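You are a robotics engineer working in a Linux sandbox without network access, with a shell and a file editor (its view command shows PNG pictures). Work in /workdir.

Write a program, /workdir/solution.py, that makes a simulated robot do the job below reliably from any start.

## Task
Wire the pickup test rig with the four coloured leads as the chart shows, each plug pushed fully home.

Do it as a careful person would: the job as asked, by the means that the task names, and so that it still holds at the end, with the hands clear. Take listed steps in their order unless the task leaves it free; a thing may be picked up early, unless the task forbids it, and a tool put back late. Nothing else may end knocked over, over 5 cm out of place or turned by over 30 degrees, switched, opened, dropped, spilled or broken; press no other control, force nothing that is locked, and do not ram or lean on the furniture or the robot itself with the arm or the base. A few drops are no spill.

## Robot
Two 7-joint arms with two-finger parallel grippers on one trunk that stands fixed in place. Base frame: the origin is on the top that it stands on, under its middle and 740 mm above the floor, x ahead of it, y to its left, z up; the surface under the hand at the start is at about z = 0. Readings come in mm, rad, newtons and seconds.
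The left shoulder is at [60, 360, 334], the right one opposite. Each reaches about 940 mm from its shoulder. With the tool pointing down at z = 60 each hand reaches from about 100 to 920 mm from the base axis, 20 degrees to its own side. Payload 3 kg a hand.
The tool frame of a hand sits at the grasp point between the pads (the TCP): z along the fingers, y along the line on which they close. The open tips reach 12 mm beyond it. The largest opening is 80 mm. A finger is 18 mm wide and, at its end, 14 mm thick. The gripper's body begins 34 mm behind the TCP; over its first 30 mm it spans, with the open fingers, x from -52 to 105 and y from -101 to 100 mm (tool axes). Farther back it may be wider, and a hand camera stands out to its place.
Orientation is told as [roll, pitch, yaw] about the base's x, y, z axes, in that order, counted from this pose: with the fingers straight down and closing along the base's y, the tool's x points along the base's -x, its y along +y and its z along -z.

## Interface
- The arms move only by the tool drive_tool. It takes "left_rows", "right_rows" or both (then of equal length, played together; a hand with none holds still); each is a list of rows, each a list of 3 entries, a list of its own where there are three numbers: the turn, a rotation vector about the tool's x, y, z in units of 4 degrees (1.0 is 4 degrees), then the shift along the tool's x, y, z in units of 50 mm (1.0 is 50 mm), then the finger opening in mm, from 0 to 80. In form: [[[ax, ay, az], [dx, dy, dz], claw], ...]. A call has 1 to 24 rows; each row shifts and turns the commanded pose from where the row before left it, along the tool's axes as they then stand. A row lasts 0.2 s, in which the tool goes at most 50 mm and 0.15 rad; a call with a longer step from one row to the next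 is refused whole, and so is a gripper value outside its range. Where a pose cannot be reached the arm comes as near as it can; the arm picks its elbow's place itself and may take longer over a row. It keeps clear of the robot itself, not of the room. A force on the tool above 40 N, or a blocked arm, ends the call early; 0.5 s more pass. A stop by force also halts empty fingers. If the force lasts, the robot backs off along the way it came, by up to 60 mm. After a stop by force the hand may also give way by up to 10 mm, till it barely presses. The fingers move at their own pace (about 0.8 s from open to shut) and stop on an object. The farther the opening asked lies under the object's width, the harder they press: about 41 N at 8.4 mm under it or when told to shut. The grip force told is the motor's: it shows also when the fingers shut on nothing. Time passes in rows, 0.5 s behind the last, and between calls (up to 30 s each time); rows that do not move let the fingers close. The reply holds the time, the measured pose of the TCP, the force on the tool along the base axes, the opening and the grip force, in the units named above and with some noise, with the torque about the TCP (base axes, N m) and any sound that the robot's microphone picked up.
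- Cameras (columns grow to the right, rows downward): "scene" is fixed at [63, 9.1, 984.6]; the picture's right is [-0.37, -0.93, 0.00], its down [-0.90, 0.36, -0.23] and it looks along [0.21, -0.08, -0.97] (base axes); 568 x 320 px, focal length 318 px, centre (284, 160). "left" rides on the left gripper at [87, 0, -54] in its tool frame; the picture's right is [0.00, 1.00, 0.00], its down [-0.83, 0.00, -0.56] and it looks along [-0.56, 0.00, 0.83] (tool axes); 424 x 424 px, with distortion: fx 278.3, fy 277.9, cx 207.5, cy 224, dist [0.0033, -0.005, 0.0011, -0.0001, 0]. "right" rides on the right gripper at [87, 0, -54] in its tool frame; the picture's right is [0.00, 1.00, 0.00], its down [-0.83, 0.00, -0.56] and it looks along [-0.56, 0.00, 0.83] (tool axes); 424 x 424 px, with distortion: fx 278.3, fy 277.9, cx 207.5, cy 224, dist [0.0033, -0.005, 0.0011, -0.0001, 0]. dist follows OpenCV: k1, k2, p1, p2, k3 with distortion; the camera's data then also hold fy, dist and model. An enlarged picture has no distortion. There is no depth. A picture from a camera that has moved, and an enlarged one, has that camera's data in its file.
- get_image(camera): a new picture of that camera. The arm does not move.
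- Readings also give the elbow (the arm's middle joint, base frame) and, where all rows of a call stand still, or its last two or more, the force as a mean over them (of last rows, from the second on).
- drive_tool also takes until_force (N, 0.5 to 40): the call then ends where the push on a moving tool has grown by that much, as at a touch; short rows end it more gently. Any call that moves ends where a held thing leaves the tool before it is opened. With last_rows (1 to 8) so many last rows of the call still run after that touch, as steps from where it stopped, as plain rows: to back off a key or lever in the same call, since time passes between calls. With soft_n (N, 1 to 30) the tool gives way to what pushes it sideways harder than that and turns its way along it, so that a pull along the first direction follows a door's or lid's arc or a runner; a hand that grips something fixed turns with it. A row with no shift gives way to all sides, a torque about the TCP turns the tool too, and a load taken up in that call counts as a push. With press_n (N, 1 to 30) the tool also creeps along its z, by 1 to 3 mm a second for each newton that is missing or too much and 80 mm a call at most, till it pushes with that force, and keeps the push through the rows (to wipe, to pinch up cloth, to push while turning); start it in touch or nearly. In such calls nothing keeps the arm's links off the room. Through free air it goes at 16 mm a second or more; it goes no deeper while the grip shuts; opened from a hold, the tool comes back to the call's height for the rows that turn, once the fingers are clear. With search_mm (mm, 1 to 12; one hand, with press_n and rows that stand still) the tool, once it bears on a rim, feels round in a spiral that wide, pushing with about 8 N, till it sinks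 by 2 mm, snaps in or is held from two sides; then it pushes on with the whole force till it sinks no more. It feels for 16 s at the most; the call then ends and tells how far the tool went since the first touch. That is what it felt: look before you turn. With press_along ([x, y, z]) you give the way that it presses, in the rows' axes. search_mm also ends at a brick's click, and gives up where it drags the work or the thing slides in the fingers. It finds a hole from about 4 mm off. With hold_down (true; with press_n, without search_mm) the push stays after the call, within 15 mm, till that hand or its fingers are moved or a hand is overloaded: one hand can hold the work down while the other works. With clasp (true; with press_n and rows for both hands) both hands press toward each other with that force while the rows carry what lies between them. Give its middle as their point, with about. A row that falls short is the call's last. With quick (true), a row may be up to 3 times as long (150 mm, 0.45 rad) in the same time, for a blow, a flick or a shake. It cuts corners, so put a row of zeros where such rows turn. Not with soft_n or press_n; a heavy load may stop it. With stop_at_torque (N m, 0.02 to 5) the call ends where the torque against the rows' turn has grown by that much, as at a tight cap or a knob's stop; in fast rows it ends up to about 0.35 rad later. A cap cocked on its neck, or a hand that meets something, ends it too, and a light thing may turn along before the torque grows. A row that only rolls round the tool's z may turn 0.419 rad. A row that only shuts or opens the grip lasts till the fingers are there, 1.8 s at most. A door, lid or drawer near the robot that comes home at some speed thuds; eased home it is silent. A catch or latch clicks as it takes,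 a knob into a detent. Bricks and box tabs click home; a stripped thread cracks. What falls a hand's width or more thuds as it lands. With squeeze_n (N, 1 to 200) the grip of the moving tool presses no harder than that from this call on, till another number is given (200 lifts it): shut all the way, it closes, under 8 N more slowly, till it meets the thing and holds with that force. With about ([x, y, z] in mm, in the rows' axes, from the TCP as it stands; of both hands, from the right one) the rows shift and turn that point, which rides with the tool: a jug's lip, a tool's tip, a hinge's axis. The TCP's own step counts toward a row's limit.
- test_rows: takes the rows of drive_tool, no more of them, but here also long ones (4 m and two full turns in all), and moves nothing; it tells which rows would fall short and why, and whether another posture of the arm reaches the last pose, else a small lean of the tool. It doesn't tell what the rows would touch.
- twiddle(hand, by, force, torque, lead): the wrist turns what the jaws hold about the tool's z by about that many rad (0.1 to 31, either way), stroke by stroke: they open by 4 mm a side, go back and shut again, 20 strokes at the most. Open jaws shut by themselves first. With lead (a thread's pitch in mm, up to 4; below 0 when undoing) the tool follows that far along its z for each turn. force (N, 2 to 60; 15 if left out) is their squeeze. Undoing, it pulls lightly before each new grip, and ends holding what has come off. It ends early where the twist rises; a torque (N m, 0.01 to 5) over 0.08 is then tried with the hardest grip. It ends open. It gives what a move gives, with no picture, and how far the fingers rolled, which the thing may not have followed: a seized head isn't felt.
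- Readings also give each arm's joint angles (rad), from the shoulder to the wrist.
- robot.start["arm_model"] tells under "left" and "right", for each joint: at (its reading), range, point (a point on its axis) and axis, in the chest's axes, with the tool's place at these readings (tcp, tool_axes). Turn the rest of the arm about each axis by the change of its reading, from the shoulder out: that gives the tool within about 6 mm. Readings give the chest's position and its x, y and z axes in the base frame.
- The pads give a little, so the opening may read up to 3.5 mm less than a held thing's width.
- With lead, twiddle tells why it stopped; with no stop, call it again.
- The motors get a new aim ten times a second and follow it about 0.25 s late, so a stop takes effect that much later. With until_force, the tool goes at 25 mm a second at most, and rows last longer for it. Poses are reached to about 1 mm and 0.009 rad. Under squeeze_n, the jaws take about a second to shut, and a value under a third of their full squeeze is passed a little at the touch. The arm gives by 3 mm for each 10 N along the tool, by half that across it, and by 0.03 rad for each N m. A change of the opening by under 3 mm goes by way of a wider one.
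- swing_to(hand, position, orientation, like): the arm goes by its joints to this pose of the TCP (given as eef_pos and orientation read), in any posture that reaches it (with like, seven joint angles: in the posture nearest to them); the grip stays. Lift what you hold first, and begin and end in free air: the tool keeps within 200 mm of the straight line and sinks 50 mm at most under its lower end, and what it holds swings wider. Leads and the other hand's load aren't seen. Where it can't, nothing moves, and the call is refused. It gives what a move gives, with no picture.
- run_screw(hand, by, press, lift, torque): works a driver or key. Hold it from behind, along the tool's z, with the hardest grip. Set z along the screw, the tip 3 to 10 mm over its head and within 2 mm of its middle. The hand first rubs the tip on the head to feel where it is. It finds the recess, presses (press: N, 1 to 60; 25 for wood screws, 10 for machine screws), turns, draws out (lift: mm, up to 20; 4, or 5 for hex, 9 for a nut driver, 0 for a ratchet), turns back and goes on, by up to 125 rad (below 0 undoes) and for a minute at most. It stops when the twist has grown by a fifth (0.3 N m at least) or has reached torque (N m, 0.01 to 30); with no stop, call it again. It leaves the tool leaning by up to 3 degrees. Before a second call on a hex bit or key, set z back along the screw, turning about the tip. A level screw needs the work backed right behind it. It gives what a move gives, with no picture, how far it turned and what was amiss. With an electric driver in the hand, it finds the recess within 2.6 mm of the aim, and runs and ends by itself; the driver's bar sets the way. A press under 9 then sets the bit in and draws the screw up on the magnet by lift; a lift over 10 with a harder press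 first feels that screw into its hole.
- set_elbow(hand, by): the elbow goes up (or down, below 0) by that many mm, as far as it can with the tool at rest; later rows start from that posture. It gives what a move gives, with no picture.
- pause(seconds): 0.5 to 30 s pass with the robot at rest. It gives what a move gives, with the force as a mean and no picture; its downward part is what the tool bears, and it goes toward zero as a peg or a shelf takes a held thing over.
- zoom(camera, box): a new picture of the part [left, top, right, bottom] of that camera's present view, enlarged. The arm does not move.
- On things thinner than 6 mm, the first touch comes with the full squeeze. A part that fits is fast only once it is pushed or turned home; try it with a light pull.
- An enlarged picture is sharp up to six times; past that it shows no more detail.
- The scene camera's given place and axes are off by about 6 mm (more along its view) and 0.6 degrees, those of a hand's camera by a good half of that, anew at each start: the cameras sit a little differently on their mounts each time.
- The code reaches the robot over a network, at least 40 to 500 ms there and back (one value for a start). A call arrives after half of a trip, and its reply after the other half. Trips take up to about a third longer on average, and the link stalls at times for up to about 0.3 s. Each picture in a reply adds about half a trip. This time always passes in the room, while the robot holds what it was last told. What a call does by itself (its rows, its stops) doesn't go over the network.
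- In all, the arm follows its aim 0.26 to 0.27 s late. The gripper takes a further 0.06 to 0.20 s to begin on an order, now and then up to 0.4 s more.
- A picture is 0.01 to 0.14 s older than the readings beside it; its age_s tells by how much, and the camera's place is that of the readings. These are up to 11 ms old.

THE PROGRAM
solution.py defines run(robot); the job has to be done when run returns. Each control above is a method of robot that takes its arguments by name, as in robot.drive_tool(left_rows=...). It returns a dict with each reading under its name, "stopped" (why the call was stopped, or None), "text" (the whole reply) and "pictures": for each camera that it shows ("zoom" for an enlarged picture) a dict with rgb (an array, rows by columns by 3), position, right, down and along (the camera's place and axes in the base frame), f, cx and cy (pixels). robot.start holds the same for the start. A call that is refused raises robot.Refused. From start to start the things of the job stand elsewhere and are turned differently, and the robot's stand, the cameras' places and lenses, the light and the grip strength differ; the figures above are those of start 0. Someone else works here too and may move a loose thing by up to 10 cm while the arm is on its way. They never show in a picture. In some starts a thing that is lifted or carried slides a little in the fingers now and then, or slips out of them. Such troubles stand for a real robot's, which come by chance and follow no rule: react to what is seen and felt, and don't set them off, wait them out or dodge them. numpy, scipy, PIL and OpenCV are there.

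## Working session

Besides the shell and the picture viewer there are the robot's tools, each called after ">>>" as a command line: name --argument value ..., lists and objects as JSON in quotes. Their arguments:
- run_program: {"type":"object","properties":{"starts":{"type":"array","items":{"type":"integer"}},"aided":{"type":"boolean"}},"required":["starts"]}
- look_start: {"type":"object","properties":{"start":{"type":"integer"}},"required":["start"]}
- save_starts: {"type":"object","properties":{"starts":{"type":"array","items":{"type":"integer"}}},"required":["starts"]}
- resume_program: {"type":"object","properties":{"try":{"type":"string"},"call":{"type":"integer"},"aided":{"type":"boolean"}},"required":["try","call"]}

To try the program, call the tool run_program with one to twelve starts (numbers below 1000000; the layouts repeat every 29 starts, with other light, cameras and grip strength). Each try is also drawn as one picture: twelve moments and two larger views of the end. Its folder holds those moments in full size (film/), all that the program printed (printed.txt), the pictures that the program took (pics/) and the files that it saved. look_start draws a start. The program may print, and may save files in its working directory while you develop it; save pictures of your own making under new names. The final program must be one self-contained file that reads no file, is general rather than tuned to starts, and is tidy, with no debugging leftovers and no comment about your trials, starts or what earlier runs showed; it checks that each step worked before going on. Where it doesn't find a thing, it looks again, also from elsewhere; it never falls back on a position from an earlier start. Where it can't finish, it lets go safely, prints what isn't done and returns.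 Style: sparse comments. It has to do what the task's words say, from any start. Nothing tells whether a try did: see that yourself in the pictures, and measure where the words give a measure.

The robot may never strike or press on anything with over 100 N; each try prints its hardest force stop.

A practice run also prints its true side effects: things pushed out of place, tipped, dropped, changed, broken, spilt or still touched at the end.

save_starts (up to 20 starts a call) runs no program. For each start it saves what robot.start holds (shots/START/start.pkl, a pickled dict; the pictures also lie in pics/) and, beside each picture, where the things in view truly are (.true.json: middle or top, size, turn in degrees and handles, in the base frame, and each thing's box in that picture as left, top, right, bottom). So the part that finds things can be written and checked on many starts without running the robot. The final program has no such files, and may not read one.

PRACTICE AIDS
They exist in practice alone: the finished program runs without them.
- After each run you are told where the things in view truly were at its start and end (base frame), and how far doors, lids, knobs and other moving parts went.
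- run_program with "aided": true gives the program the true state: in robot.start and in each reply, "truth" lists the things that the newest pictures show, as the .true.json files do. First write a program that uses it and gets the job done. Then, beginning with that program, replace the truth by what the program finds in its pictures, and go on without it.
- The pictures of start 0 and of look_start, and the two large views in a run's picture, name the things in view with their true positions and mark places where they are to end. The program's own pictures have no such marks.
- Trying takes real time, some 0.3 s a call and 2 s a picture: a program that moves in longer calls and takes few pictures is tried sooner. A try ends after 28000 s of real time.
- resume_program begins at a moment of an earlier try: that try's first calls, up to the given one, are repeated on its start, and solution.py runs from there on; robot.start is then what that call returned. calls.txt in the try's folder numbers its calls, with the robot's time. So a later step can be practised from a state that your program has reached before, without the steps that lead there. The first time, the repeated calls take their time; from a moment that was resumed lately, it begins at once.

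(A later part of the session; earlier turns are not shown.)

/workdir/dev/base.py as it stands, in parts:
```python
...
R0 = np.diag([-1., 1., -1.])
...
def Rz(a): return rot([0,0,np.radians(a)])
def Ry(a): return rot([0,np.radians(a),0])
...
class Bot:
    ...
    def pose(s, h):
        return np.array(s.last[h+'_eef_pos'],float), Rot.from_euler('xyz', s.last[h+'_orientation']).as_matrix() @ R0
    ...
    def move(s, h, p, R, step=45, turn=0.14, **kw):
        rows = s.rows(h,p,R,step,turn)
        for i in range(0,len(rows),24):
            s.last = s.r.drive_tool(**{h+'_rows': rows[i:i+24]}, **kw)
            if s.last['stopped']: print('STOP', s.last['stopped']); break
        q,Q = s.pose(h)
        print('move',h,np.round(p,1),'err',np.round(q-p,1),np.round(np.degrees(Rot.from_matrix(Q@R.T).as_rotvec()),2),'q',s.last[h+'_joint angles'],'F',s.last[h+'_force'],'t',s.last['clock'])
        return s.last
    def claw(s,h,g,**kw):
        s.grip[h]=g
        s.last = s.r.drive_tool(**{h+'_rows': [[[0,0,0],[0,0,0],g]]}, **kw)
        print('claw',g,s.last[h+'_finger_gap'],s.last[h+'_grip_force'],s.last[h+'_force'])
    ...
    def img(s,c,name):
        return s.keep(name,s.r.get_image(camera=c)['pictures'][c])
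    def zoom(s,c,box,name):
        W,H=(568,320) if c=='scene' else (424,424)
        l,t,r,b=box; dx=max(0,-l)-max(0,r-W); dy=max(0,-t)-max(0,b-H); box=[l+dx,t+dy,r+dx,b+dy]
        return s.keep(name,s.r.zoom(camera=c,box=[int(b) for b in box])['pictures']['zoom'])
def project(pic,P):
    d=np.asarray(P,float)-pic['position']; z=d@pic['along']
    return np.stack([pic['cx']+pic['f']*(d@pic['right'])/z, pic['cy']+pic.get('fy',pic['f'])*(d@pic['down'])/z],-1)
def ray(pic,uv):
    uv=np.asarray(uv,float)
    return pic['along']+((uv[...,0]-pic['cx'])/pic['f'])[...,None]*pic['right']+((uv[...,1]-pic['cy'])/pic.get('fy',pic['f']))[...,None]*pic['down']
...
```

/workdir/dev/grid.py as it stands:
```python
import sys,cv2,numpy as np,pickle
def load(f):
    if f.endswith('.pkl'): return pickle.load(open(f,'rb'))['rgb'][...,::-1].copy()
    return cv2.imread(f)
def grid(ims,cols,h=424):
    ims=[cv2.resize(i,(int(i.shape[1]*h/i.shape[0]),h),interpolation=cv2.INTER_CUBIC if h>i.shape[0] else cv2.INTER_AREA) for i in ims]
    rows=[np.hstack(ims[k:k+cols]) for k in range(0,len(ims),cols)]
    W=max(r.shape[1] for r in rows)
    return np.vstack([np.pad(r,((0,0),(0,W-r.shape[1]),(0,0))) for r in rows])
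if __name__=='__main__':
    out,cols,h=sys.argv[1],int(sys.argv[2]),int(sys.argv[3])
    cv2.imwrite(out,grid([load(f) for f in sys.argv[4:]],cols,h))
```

View /workdir/v/g.png

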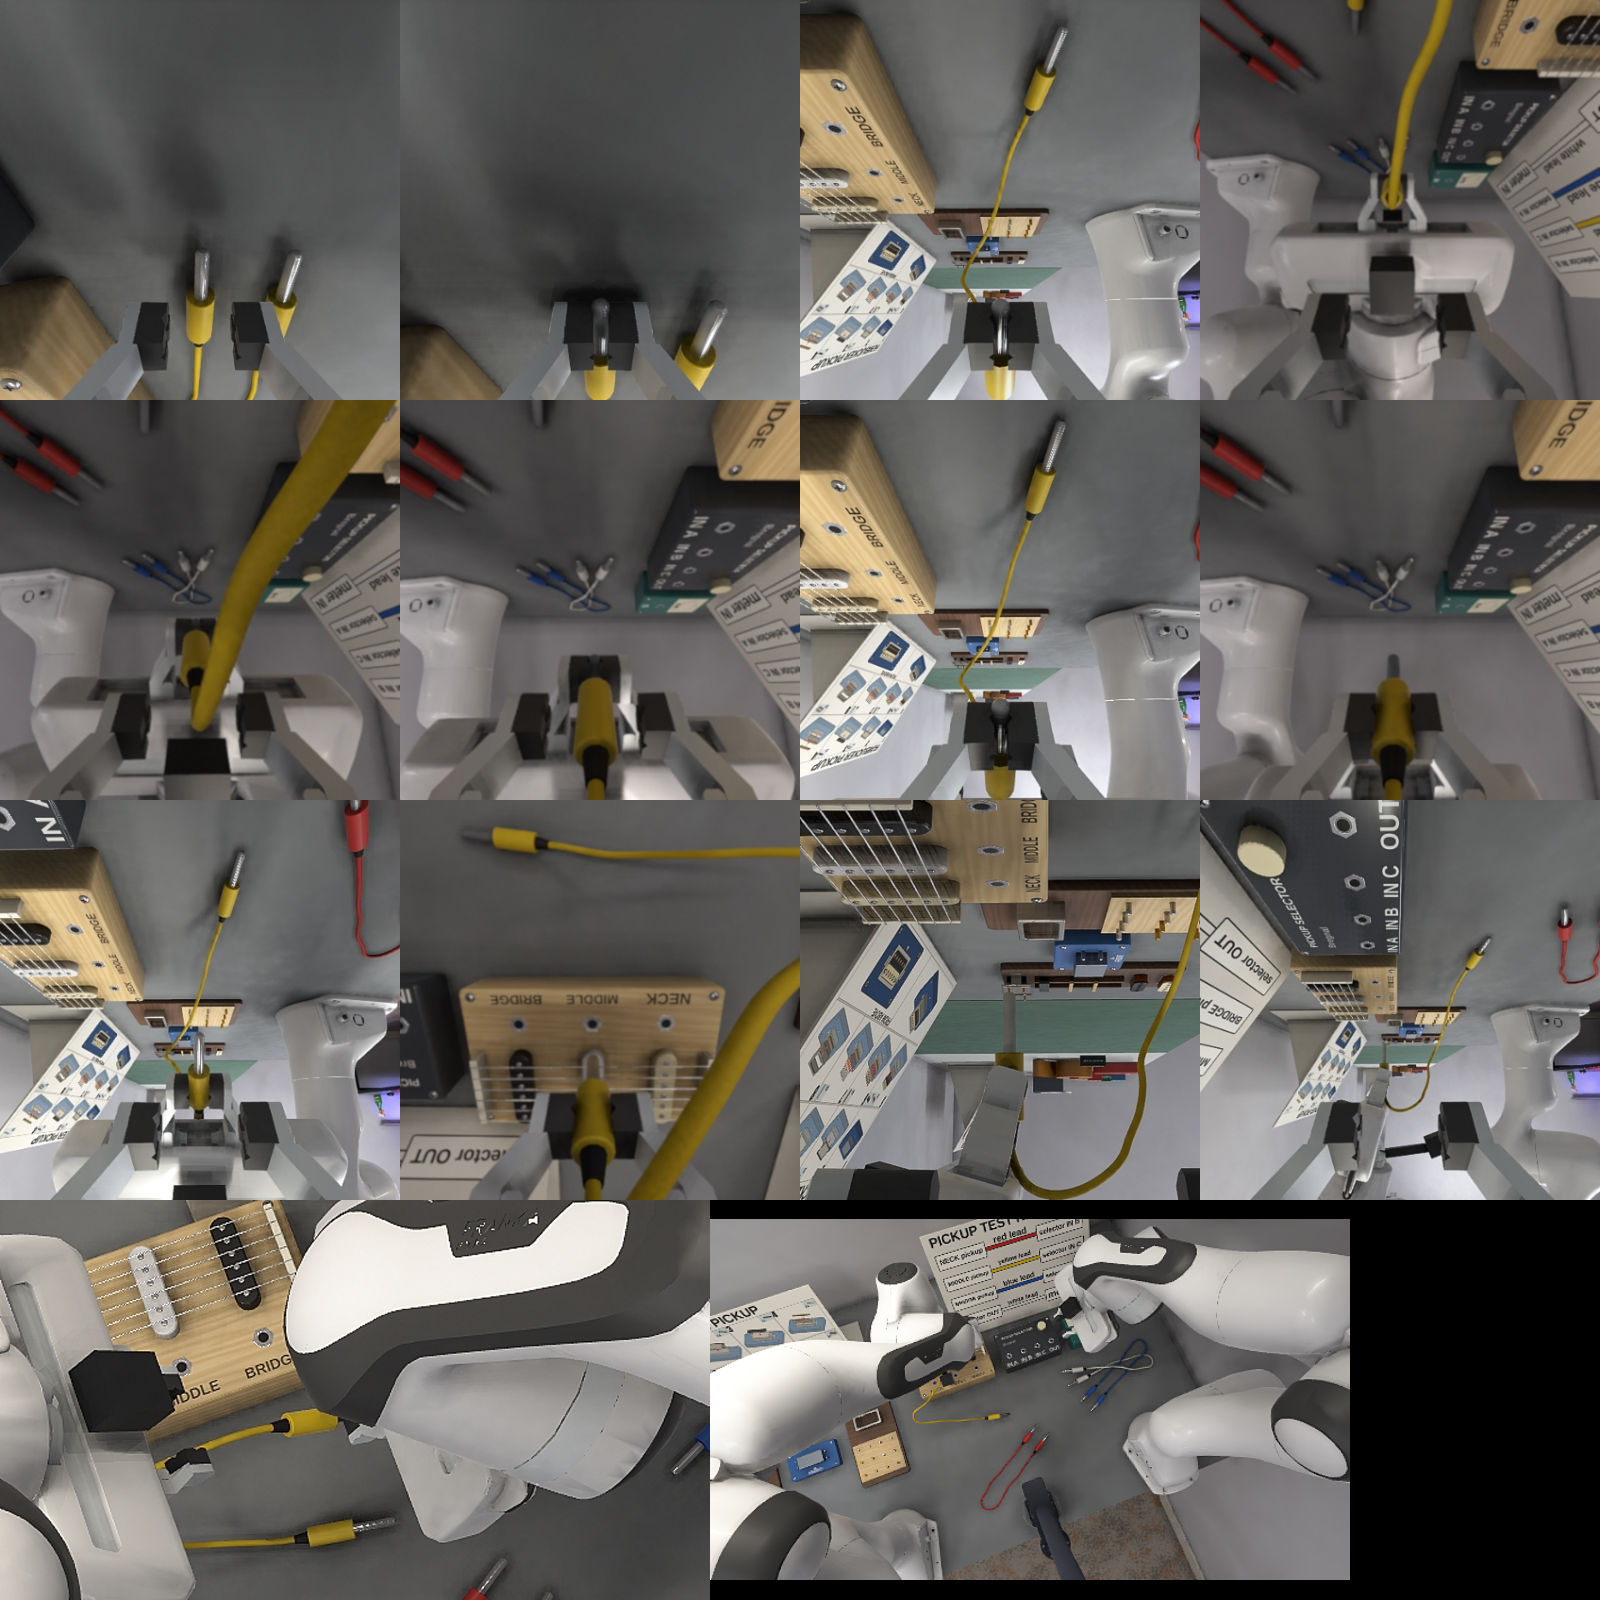

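```bash
cd /workdir; tail -8 runs/007_start0/calls.txt | cut -c1-200; cat > dev/e4.py <<'E'
def look(b,c,P,half,name):
    p=b.img(c,name+'_'); u,v=project(p,P); return b.zoom(c,[u-half,v-half,u+half,v+half],name)
def plugs(r,col):
    print([(t['centre'],t['tilt']) for t in r['truth'] if t['name']==col+' jack plug'])
def run(robot):
    b=Bot(robot); b.grip={'left':0,'right':30}
    RI=Ry(15)@R0
    b.move('left',[413,92.5,106],RI,step=20)
    b.move('left',[413,92.5,106],RI,step=20)
    look(b,'right',[412,92,70],35,'a'); b.img('left','a2')
    p0=b.pose('left')[0]
    for i in range(19):
        r=robot.drive_tool(left_rows=[[[0,0,0],list(RI.T@[0,0,-2/50]),0],[[0,0,0],[0,0,0],0],[[0,0,0],[0,0,0],0]]); b.last=r
        print(i,r['left_eef_pos'],r['left_force'],r['left_ft_torque'],r['stopped'],[l for l in r['text'].split('\n') if 'sound' in l or 'click' in l])
        if r['left_force'][2]>22: break
    look(b,'right',[412,92,70],35,'b'); b.img('left','b2')
E
cat dev/base.py dev/e4.py > solution.py
```

```text
31 33.9 s drive_tool
32 34.0 s get_image
33 34.1 s get_image
34 35.7 s drive_tool
35 38.9 s drive_tool
36 38.9 s get_image
37 39.0 s get_image
38 39.1 s zoom
```

>>> resume_program --try "runs/007_start0" --call 38 --aided true

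```text
start 0: the program ran to its end; ended at 55 s after 19 calls; force stops 0; side effects: rig yellow lead b is still touched; rig yellow lead is still touched; picture: runs/008_start0/film.png
truly, at the start (base frame, mm): red patch lead middle [102.0, 62.0, 3.0]; red jack plug middle [156.0, -63.0, 7.0], turned -141.0 degrees; red jack plug middle [190.0, -42.0, 7.0], turned 9.0 degrees; yellow patch lead middle [330.0, 149.0, 3.0]; yellow jack plug middle [279.0, 22.0, 7.0], turned 173.0 degrees; yellow jack plug middle [318.0, 12.0, 7.0], turned 179.0 degrees; blue patch lead middle [281.0, -370.0, 5.0]; blue jack plug middle [206.0, -256.0, 7.0], turned 28.0 degrees; blue jack plug middle [238.0, -239.0, 7.0], turned 24.0 degrees; white patch lead middle [283.0, -360.0, 6.0]; white jack plug middle [283.0, -230.0, 8.0], turned 172.0 degrees; white jack plug middle [316.0, -227.0, 7.0], turned 161.0 degrees; wiring chart middle [612.0, -164.0, 133.0], turned -91.0 degrees
truly, at the end (base frame, mm): red patch lead middle [102.0, 62.0, 3.0]; red jack plug middle [156.0, -63.0, 7.0], turned -141.0 degrees; red jack plug middle [190.0, -42.0, 7.0], turned 9.0 degrees; yellow patch lead middle [342.0, 153.0, 62.0]; yellow jack plug middle [272.0, 23.0, 7.0], turned -12.0 degrees; yellow jack plug middle [413.0, 93.0, 80.0], turned -176.0 degrees; blue patch lead middle [281.0, -370.0, 5.0]; blue jack plug middle [206.0, -256.0, 7.0], turned 28.0 degrees; blue jack plug middle [238.0, -239.0, 7.0], turned 24.0 degrees; white patch lead middle [283.0, -360.0, 6.0]; white jack plug middle [283.0, -230.0, 8.0], turned 172.0 degrees; white jack plug middle [316.0, -227.0, 7.0], turned 161.0 degrees; wiring chart middle [612.0, -164.0, 133.0], turned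 -91.0 degrees; pickup cover middle [385.0, 355.0, 17.0], turned -90.0 degrees; pole piece board middle [325.0, 355.0, 7.0], turned -90.0 degrees
move left [413.   92.5 106. ] err [-1.1 -1.4 -0.6] [-0.11  0.01 -0.14] q [0.979, 0.23, -0.353, 2.428, 0.346, 0.744, 0.339] F [0.8, 0.5, 0.4] t 40.5
move left [413.   92.5 106. ] err [-0.2  0.7  0.4] [-0.11  0.01 -0.14] q [0.977, 0.227, -0.356, 2.429, 0.342, 0.745, 0.337] F [0.4, 0.1, -0.2] t 41.3
0 [412.6, 93.1, 104.4] [-0.6, 0.8, -0.7] [0.0, -0.01, 0.0] None []
1 [412.8, 93.2, 103.3] [1.3, 0.7, -0.7] [-0.02, 0.02, -0.01] None []
2 [412.9, 93.2, 101.2] [-0.5, 0.4, 0.1] [0.01, -0.01, 0.01] None []
3 [413.0, 93.0, 98.0] [0.1, -0.5, 0.8] [0.03, 0.0, 0.01] None []
4 [413.4, 93.7, 97.1] [-0.1, -0.7, 0.0] [0.01, -0.02, -0.01] None []
5 [413.6, 93.7, 94.8] [-0.3, -0.9, 0.8] [0.0, -0.02, 0.01] None []
6 [413.7, 93.6, 94.6] [-1.0, 0.0, 5.5] [0.05, 0.05, -0.03] None []
7 [413.9, 93.2, 94.4] [-2.0, 3.4, 10.0] [0.18, 0.12, -0.01] None []
8 [414.0, 93.0, 94.4] [-3.1, 1.3, 14.2] [0.13, 0.21, -0.05] None []
9 [414.1, 92.9, 94.3] [-3.3, 2.3, 19.2] [0.13, 0.2, -0.03] None []
10 [414.4, 92.7, 94.2] [-4.2, 2.9, 25.2] [0.17, 0.25, -0.03] None []
```

```bash
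cd /workdir/runs/008_start0; python3 ../../dev/grid.py ../../v/g.png 4 400 a.pkl a2.pkl b.pkl b2.pkl; cat calls.txt | tail -22 | head -8
```

```text
36 38.9 s get_image
37 39.0 s get_image
38 39.0 s zoom
39 40.5 s drive_tool
40 41.3 s drive_tool
41 41.4 s get_image
42 41.5 s zoom
43 41.6 s get_image
```

View /workdir/v/g.png

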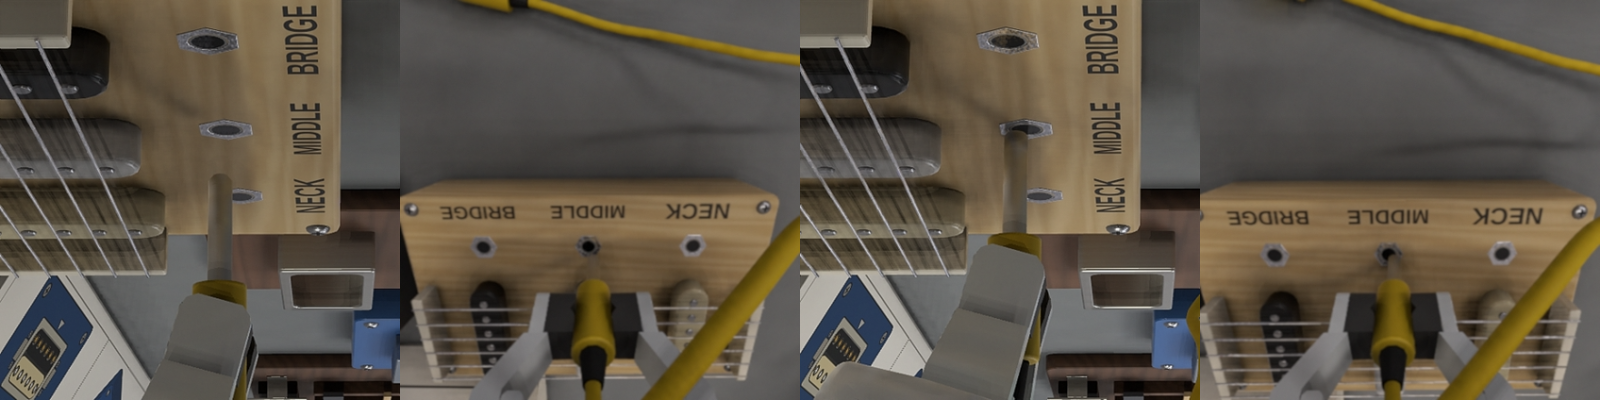

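```bash
cd /workdir; cat > dev/e5.py <<'E'
def look(b,c,P,half,name):
    p=b.img(c,name+'_'); u,v=project(p,P); return b.zoom(c,[u-half,v-half,u+half,v+half],name)
def show(r): print(r['clock'],r['left_eef_pos'],r['left_orientation'],r['left_force'],r['left_ft_torque'],r['stopped'],[l for l in r['text'].split('\n') if not l.startswith(('left_','right_','chest','clock','left j','right j'))])
def run(robot):
    b=Bot(robot); b.grip={'left':0,'right':30}
    RI=Ry(15)@R0
    b.move('left',[413.3,93,97],RI,step=20)
    Z=[[0,0,0],[0,0,0],0]
    r=b.last=robot.drive_tool(left_rows=[Z]*10,press_n=15,search_mm=5,press_along=list(RI.T@[0,0,-1])); show(r)
    look(b,'right',[412,92,70],35,'a')
    for i in range(4):
        r=robot.drive_tool(left_rows=[[[0,0,0],list(RI.T@[0,0,-2/50]),0],Z,Z]); b.last=r; show(r)
        if r['left_force'][2]>25: break
    look(b,'right',[412,92,70],35,'b'); b.img('left','b2')
    for i in range(8):
        r=robot.drive_tool(left_rows=[[[0,0,0],list(RI.T@[0,0,2/50]),0],Z,Z]); b.last=r; show(r)
        if r['left_force'][2]<-3: break
    b.claw('left',26)
    p,R=b.pose('left')
    b.move('left',p+[0,0,110],RI,step=20)
    b.move('left',[380,120,260],Ry(25)@R0)
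    b.img('left','c'); b.img('right','c2'); b.img('scene','c3')
E
cat dev/base.py dev/e5.py > solution.py
```

```text
(no output)
```

>>> resume_program --try "runs/008_start0" --call 40 --aided true

```text
start 0: the program ran to its end; ended at 66 s after 23 calls; force stops 0; side effects: none; picture: runs/009_start0/film.png
truly, at the start (base frame, mm): red patch lead middle [102.0, 62.0, 3.0]; red jack plug middle [156.0, -63.0, 7.0], turned -141.0 degrees; red jack plug middle [190.0, -42.0, 7.0], turned 9.0 degrees; yellow patch lead middle [330.0, 149.0, 3.0]; yellow jack plug middle [279.0, 22.0, 7.0], turned 173.0 degrees; yellow jack plug middle [318.0, 12.0, 7.0], turned 179.0 degrees; blue patch lead middle [281.0, -370.0, 5.0]; blue jack plug middle [206.0, -256.0, 7.0], turned 28.0 degrees; blue jack plug middle [238.0, -239.0, 7.0], turned 24.0 degrees; white patch lead middle [283.0, -360.0, 6.0]; white jack plug middle [283.0, -230.0, 8.0], turned 172.0 degrees; white jack plug middle [316.0, -227.0, 7.0], turned 161.0 degrees; wiring chart middle [612.0, -164.0, 133.0], turned -91.0 degrees
truly, at the end (base frame, mm): red patch lead middle [102.0, 62.0, 3.0]; red jack plug middle [156.0, -63.0, 7.0], turned -141.0 degrees; red jack plug middle [190.0, -42.0, 7.0], turned 9.0 degrees; yellow patch lead middle [342.0, 154.0, 50.0]; yellow jack plug middle [274.0, 23.0, 7.0], turned -12.0 degrees; yellow jack plug middle [410.0, 90.0, 53.0], turned -176.0 degrees; blue patch lead middle [281.0, -370.0, 5.0]; blue jack plug middle [206.0, -256.0, 7.0], turned 28.0 degrees; blue jack plug middle [238.0, -239.0, 7.0], turned 24.0 degrees; white patch lead middle [283.0, -360.0, 6.0]; white jack plug middle [283.0, -230.0, 8.0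], turned 172.0 degrees; white jack plug middle [316.0, -227.0, 7.0], turned 161.0 degrees; wiring chart middle [612.0, -164.0, 133.0], turned -91.0 degrees; silver slug middle [315.0, 310.0, 16.0], turned -90.0 degrees; silver slug middle [280.0, 310.0, 16.0], turned -90.0 degrees; silver slug middle [315.0, 340.0, 16.0], turned -90.0 degrees
move left [413.3  93.   97. ] err [ 0.6 -0.2  0.1] [-0.11  0.01  0.43] q [0.97, 0.253, -0.347, 2.424, 0.367, 0.726, 0.326] F [-0.6, -0.6, -0.5] t 42.1
49.0 [412.1, 90.1, 65.1] [-0.003, 0.279, -0.002] [-0.3, -0.6, 1.0] [0.0, -0.05, -0.02] stopped in row 10 (left hand): it sank and bears again, or is held from two sides; the commanded pose is now the measured one ['the left tool went since the first touch: [-1.4, -2.7, -29.4]', 'heard: snap', 'stopped in row 10 (left hand): it sank and bears again, or is held from two sides; the commanded pose is now the measured one']
50.5 [412.2, 90.1, 65.1] [-0.002, 0.281, 0.0] [-2.9, 1.6, 5.5] [0.03, 0.02, -0.01] None []
51.7 [412.2, 90.1, 65.0] [-0.002, 0.281, 0.0] [-3.3, 2.2, 10.0] [0.1, 0.09, -0.04] None []
52.9 [412.3, 90.0, 65.0] [-0.002, 0.283, 0.0] [-6.0, 2.7, 17.9] [0.08, 0.13, -0.01] None []
54.1 [412.3, 90.0, 65.0] [-0.002, 0.283, -0.002] [-5.3, 3.8, 22.6] [0.14, 0.14, 0.0] None []
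55.6 [412.3, 89.9, 65.0] [-0.002, 0.283, 0.0] [-6.5, 3.4, 17.5] [0.1, 0.1, -0.02] None []
56.8 [412.3, 89.9, 65.0] [-0.002, 0.283, 0.0] [-4.0, 2.4, 12.0] [0.05, 0.08, -0.02] None []
58.0 [412.3, 90.0, 65.0] [-0.002, 0.281, 0.0] [-3.2, 0.9, 5.4] [0.05, 0.02, -0.04] None []
59.2 [412.2, 90.0, 65.0] [-0.002, 0.279, -0.002] [-0.7, 0.2, -0.5] [-0.03, -0.01, -0.02] None []
60.5 [412.1, 90.0, 65.0] [-0.004, 0.278, 0.0] [0.8, -0.7, -0.3] [-0.06, -0.06, -0.01] None []
61.7 [412.0, 90.1, 66.6] [-0.004, 0.278, -0.002] [2.3, -0.6, -3.7] [-0.03, -0.11, -0.04] None []
claw 26 25.9 0.0 [-0.8, 0.1, 0.9]
move left [412.   90.  179.9] err [ 2.3 -0.1 -0.8] [0.22 0.18 0.17] q [0.958, 0.056, -0.353, 2.407, 0.209, 0.916, 0.459] F [1.1, -0.1, -0.4] t 64.5
move left [380 120 260] err [-1.3 -0.2 -1.3] [-0.31 -0.42 -0.26] q [0.916, -0.145, -0.361, 2.389, 0.185, 1.258, 0.469] F [-0.5, 0.3, 0.3] t 65.7
```

```bash
cd /workdir/runs/009_start0; python3 ../../dev/grid.py ../../v/g.png 3 400 a.pkl b.pkl b2.pkl c.pkl c2.pkl c3.pkl
```

```text
(no output)
```

View /workdir/v/g.png

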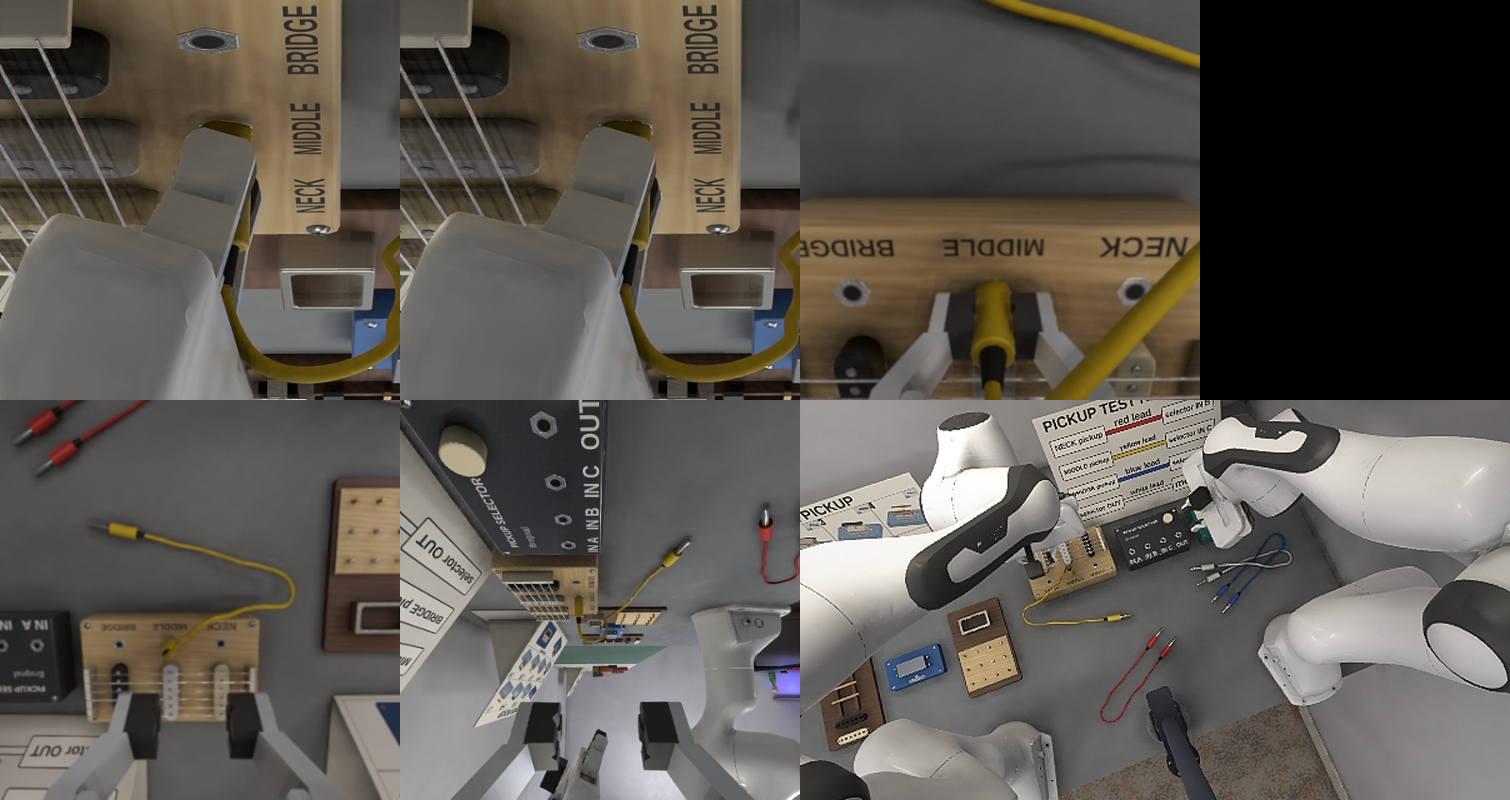

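```bash
cd /workdir/dev; cat > m2.py <<'E'
from base import *
from grid import grid
np.set_printoptions(precision=2,suppress=True,linewidth=200)
out=[]
for i in range(0,31,2):
    st=pickle.load(open(f'/workdir/shots/{i}/start.pkl','rb')); l=''
    for h in ('left','right'):
        p=st['pictures'][h]; R=Rot.from_euler('xyz',st[h+'_orientation']).as_matrix()@R0
        l+=f"{R.T@(p['position']-st[h+'_eef_pos'])} {R.T@p['along']*100} f{p['f']} {p['cx']} {p['cy']} {p['dist'][:2]*100} | "
        if i<16: out.append(p['rgb'][...,::-1])
    print(i,l)
cv2.imwrite('/workdir/v/g.png',grid(out,6,280))
L=lambda r,n: pickle.load(open(f'/workdir/runs/{r}/{n}.pkl','rb'))
a=L('009_start0','a')
def ony(pic,uv,y):
    r=ray(pic,np.array(uv)*424/400); return pic['position']+r*((y-pic['position'][1])/r[...,1])[...,None]
print('socket',ony(a,[226,129],90),'pickup top front',ony(a,[[138,163],[100,163]],90),'front edge',ony(a,[341,129],90))
E
python3 m2.py
```

```text
0 [ 85.4  -0.1 -53.3] [-56.24   0.02  82.69] f278.3 207.5 224.0 [ 0.33 -0.5 ] | [ 87.4  -0.9 -54.4] [-56.23   0.01  82.7 ] f278.3 207.5 224.0 [ 0.33 -0.5 ] | 
2 [ 86.55   1.05 -53.39] [-56.26   0.03  82.68] f278.3 207.5 224.0 [ 0.33 -0.5 ] | [ 85.71  -0.61 -54.03] [-56.33   0.01  82.63] f278.3 207.5 224.0 [ 0.33 -0.5 ] | 
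4 [ 86.   -1.3 -53.5] [-56.2    0.02  82.71] f278.3 207.5 224.0 [ 0.33 -0.5 ] | [ 87.8   0.3 -54.5] [-56.2    0.04  82.72] f278.3 207.5 224.0 [ 0.33 -0.5 ] | 
6 [ 86.2  -0.9 -53. ] [-56.17  -0.14  82.73] f278.3 207.5 224.0 [ 0.33 -0.5 ] | [ 87.4   0.3 -54.2] [-56.2   -0.14  82.71] f278.3 207.5 224.0 [ 0.33 -0.5 ] | 
8 [ 87.3  -0.1 -53.1] [-56.22  -0.07  82.7 ] f278.3 207.5 224.0 [ 0.33 -0.5 ] | [ 86.5    1.07 -54.3 ] [-56.18  -0.1   82.73] f278.3 207.5 224.0 [ 0.33 -0.5 ] | 
10 [ 85.5  -0.9 -53.2] [-56.31   0.16  82.64] f278.3 207.5 224.0 [ 0.33 -0.5 ] | [ 87.6  -0.5 -54.5] [-56.31   0.17  82.64] f278.3 207.5 224.0 [ 0.33 -0.5 ] | 
12 [ 85.7   0.5 -53.1] [-56.3    0.11  82.64] f278.3 207.5 224.0 [ 0.33 -0.5 ] | [ 86.4  -0.9 -54.2] [-56.3    0.1   82.64] f278.3 207.5 224.0 [ 0.33 -0.5 ] | 
14 [ 85.7   0.8 -53.1] [-56.26  -0.12  82.68] f278.3 207.5 224.0 [ 0.33 -0.5 ] | [ 86.2  -1.2 -54.3] [-56.27  -0.12  82.67] f278.3 207.5 224.0 [ 0.33 -0.5 ] | 
16 [ 86.    1.1 -53.3] [-56.21  -0.02  82.7 ] f278.3 207.5 224.0 [ 0.33 -0.5 ] | [ 85.9  -0.7 -53.9] [-56.24   0.    82.69] f278.3 207.5 224.0 [ 0.33 -0.5 ] | 
18 [ 86.2  -1.6 -53.2] [-56.19   0.08  82.71] f278.3 207.5 224.0 [ 0.33 -0.5 ] | [ 88.    0.1 -54.5] [-56.16   0.1   82.74] f278.3 207.5 224.0 [ 0.33 -0.5 ] | 
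20 [ 86.7   1.2 -53.3] [-56.26  -0.11  82.67] f278.3 207.5 224.0 [ 0.33 -0.5 ] | [ 85.6  -0.4 -54.3] [-56.26  -0.12  82.67] f278.3 207.5 224.0 [ 0.33 -0.5 ] | 
22 [ 85.4   0.4 -53. ] [-56.29   0.18  82.65] f278.3 207.5 224.0 [ 0.33 -0.5 ] | [ 86.5  -1.2 -54.3] [-56.29   0.19  82.65] f278.3 207.5 224.0 [ 0.33 -0.5 ] | 
24 [ 84.6   0.3 -52.3] [-56.26   0.08  82.66] f278.3 207.5 224.0 [ 0.33 -0.5 ] | [ 86.7  -1.1 -54.2] [-56.23   0.06  82.7 ] f278.3 207.5 224.0 [ 0.33 -0.5 ] | 
26 [ 87.6  -1.  -53.3] [-56.23   0.02  82.7 ] f278.3 207.5 224.0 [ 0.33 -0.5 ] | [ 87.    0.8 -54.3] [-56.23   0.02  82.69] f278.3 207.5 224.0 [ 0.33 -0.5 ] | 
28 [ 86.    0.5 -53. ] [-56.23  -0.04  82.69] f278.3 207.5 224.0 [ 0.33 -0.5 ] | [ 86.3  -1.  -54.2] [-56.23  -0.04  82.7 ] f278.3 207.5 224.0 [ 0.33 -0.5 ] | 
30 [ 88.   -0.8 -53.2] [-56.26   0.18  82.68] f278.3 207.5 224.0 [ 0.33 -0.5 ] | [ 86.5   0.8 -54.4] [-56.23   0.15  82.69] f278.3 207.5 224.0 [ 0.33 -0.5 ] | 
socket [406.83  90.    50.92] pickup top front [[429.51  90.    60.23]
 [439.38  90.    60.22]] front edge [376.8   90.    50.95]
```

View /workdir/v/g.png

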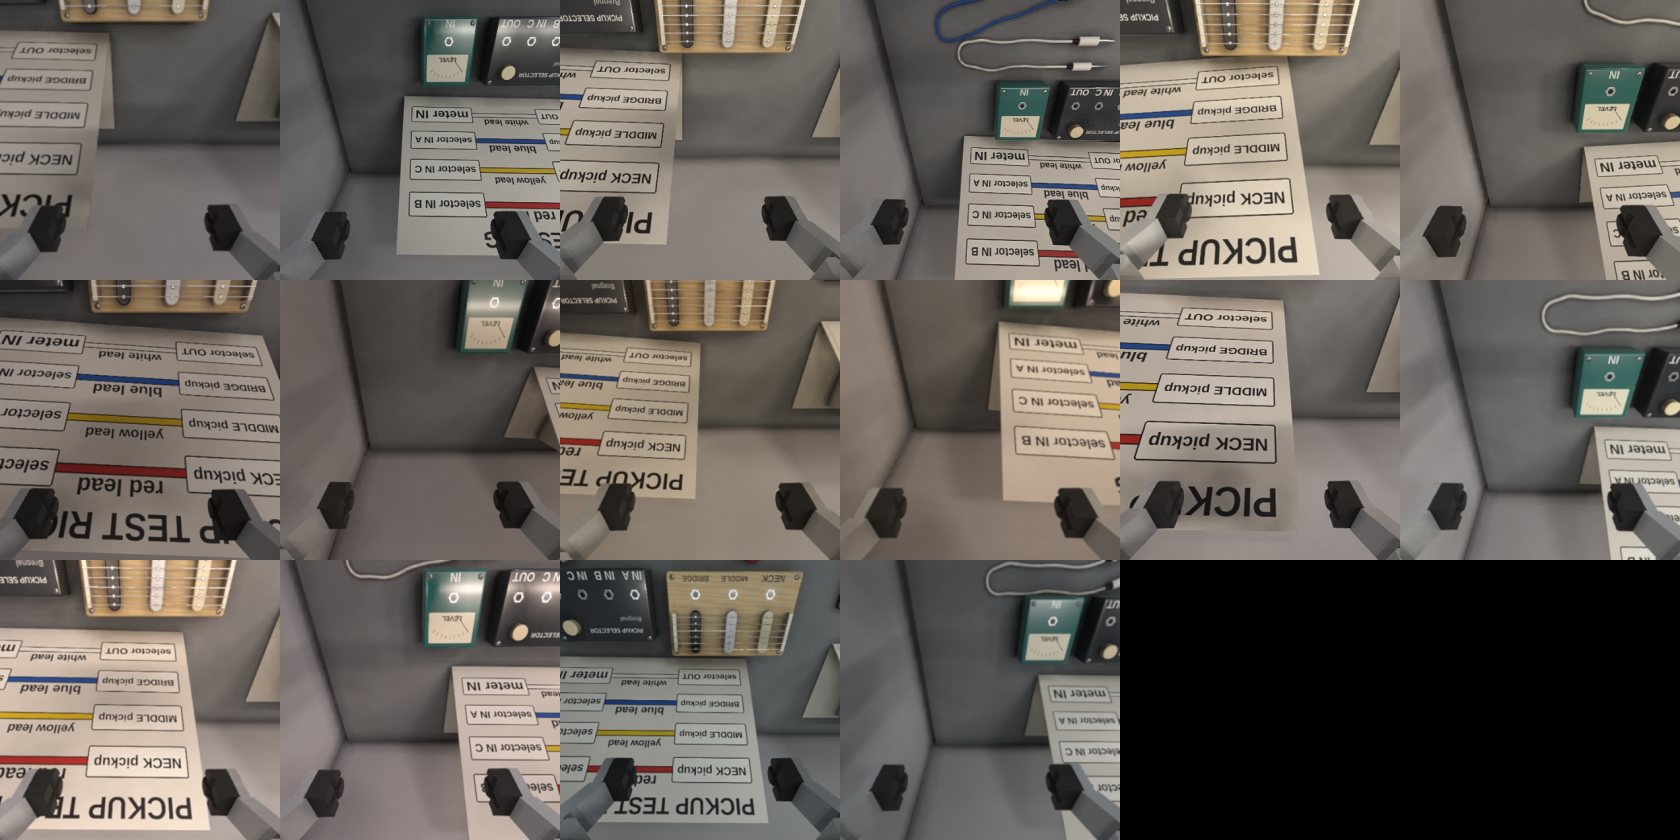

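```bash
cd /workdir; cat > dev/e6.py <<'E'
def snap(b,h,name,box=(0,0,424,424)):
    r=b.r.zoom(camera=h,box=list(box)); pic=r['pictures']['zoom']
    p,R=b.pose(h); pic['tcp']=p; pic['R']=R; pic['hand']=h; pic['keys']=list(r.keys())
    pickle.dump(pic,open(name+'.pkl','wb'))
def go(b,h,p,R):
    b.move(h,p,R); b.last=b.r.pause(seconds=0.5)
def run(robot):
    b=Bot(robot)
    for h,s in (('left',1),('right',-1)):
        p,R=b.pose(h); b.move(h,[p[0]-30,p[1],max(p[2],340)],R0); b.move(h,[400,s*330,320],R0)
    for h,s in (('right',-1),('left',1)):
        c=-70
        go(b,h,[370,c+s*20,260],Ry(34)@R0); snap(b,h,h+'1')
        snap(b,h,h+'1a',(0,100,240,340)); snap(b,h,h+'1b',(184,100,424,340))
        go(b,h,[400,c+s*130,190],Rz(-s*75)@Ry(10)@R0); snap(b,h,h+'2',(80,60,340,320))
        go(b,h,[400,c+s*60,190],Rz(s*50)@Ry(10)@R0); snap(b,h,h+'3',(80,60,340,320))
        go(b,h,[380,c-s*150,180],Rz(-s*20)@Ry(20)@R0); snap(b,h,h+'4',(60,40,360,340))
        if h=='right':
            go(b,h,[330,c,300],Ry(-5)@R0); snap(b,h,'chart')
        b.move(h,[400,s*330,320],R0)
E
cat dev/base.py dev/e6.py > solution.py
```

```text
(no output)
```

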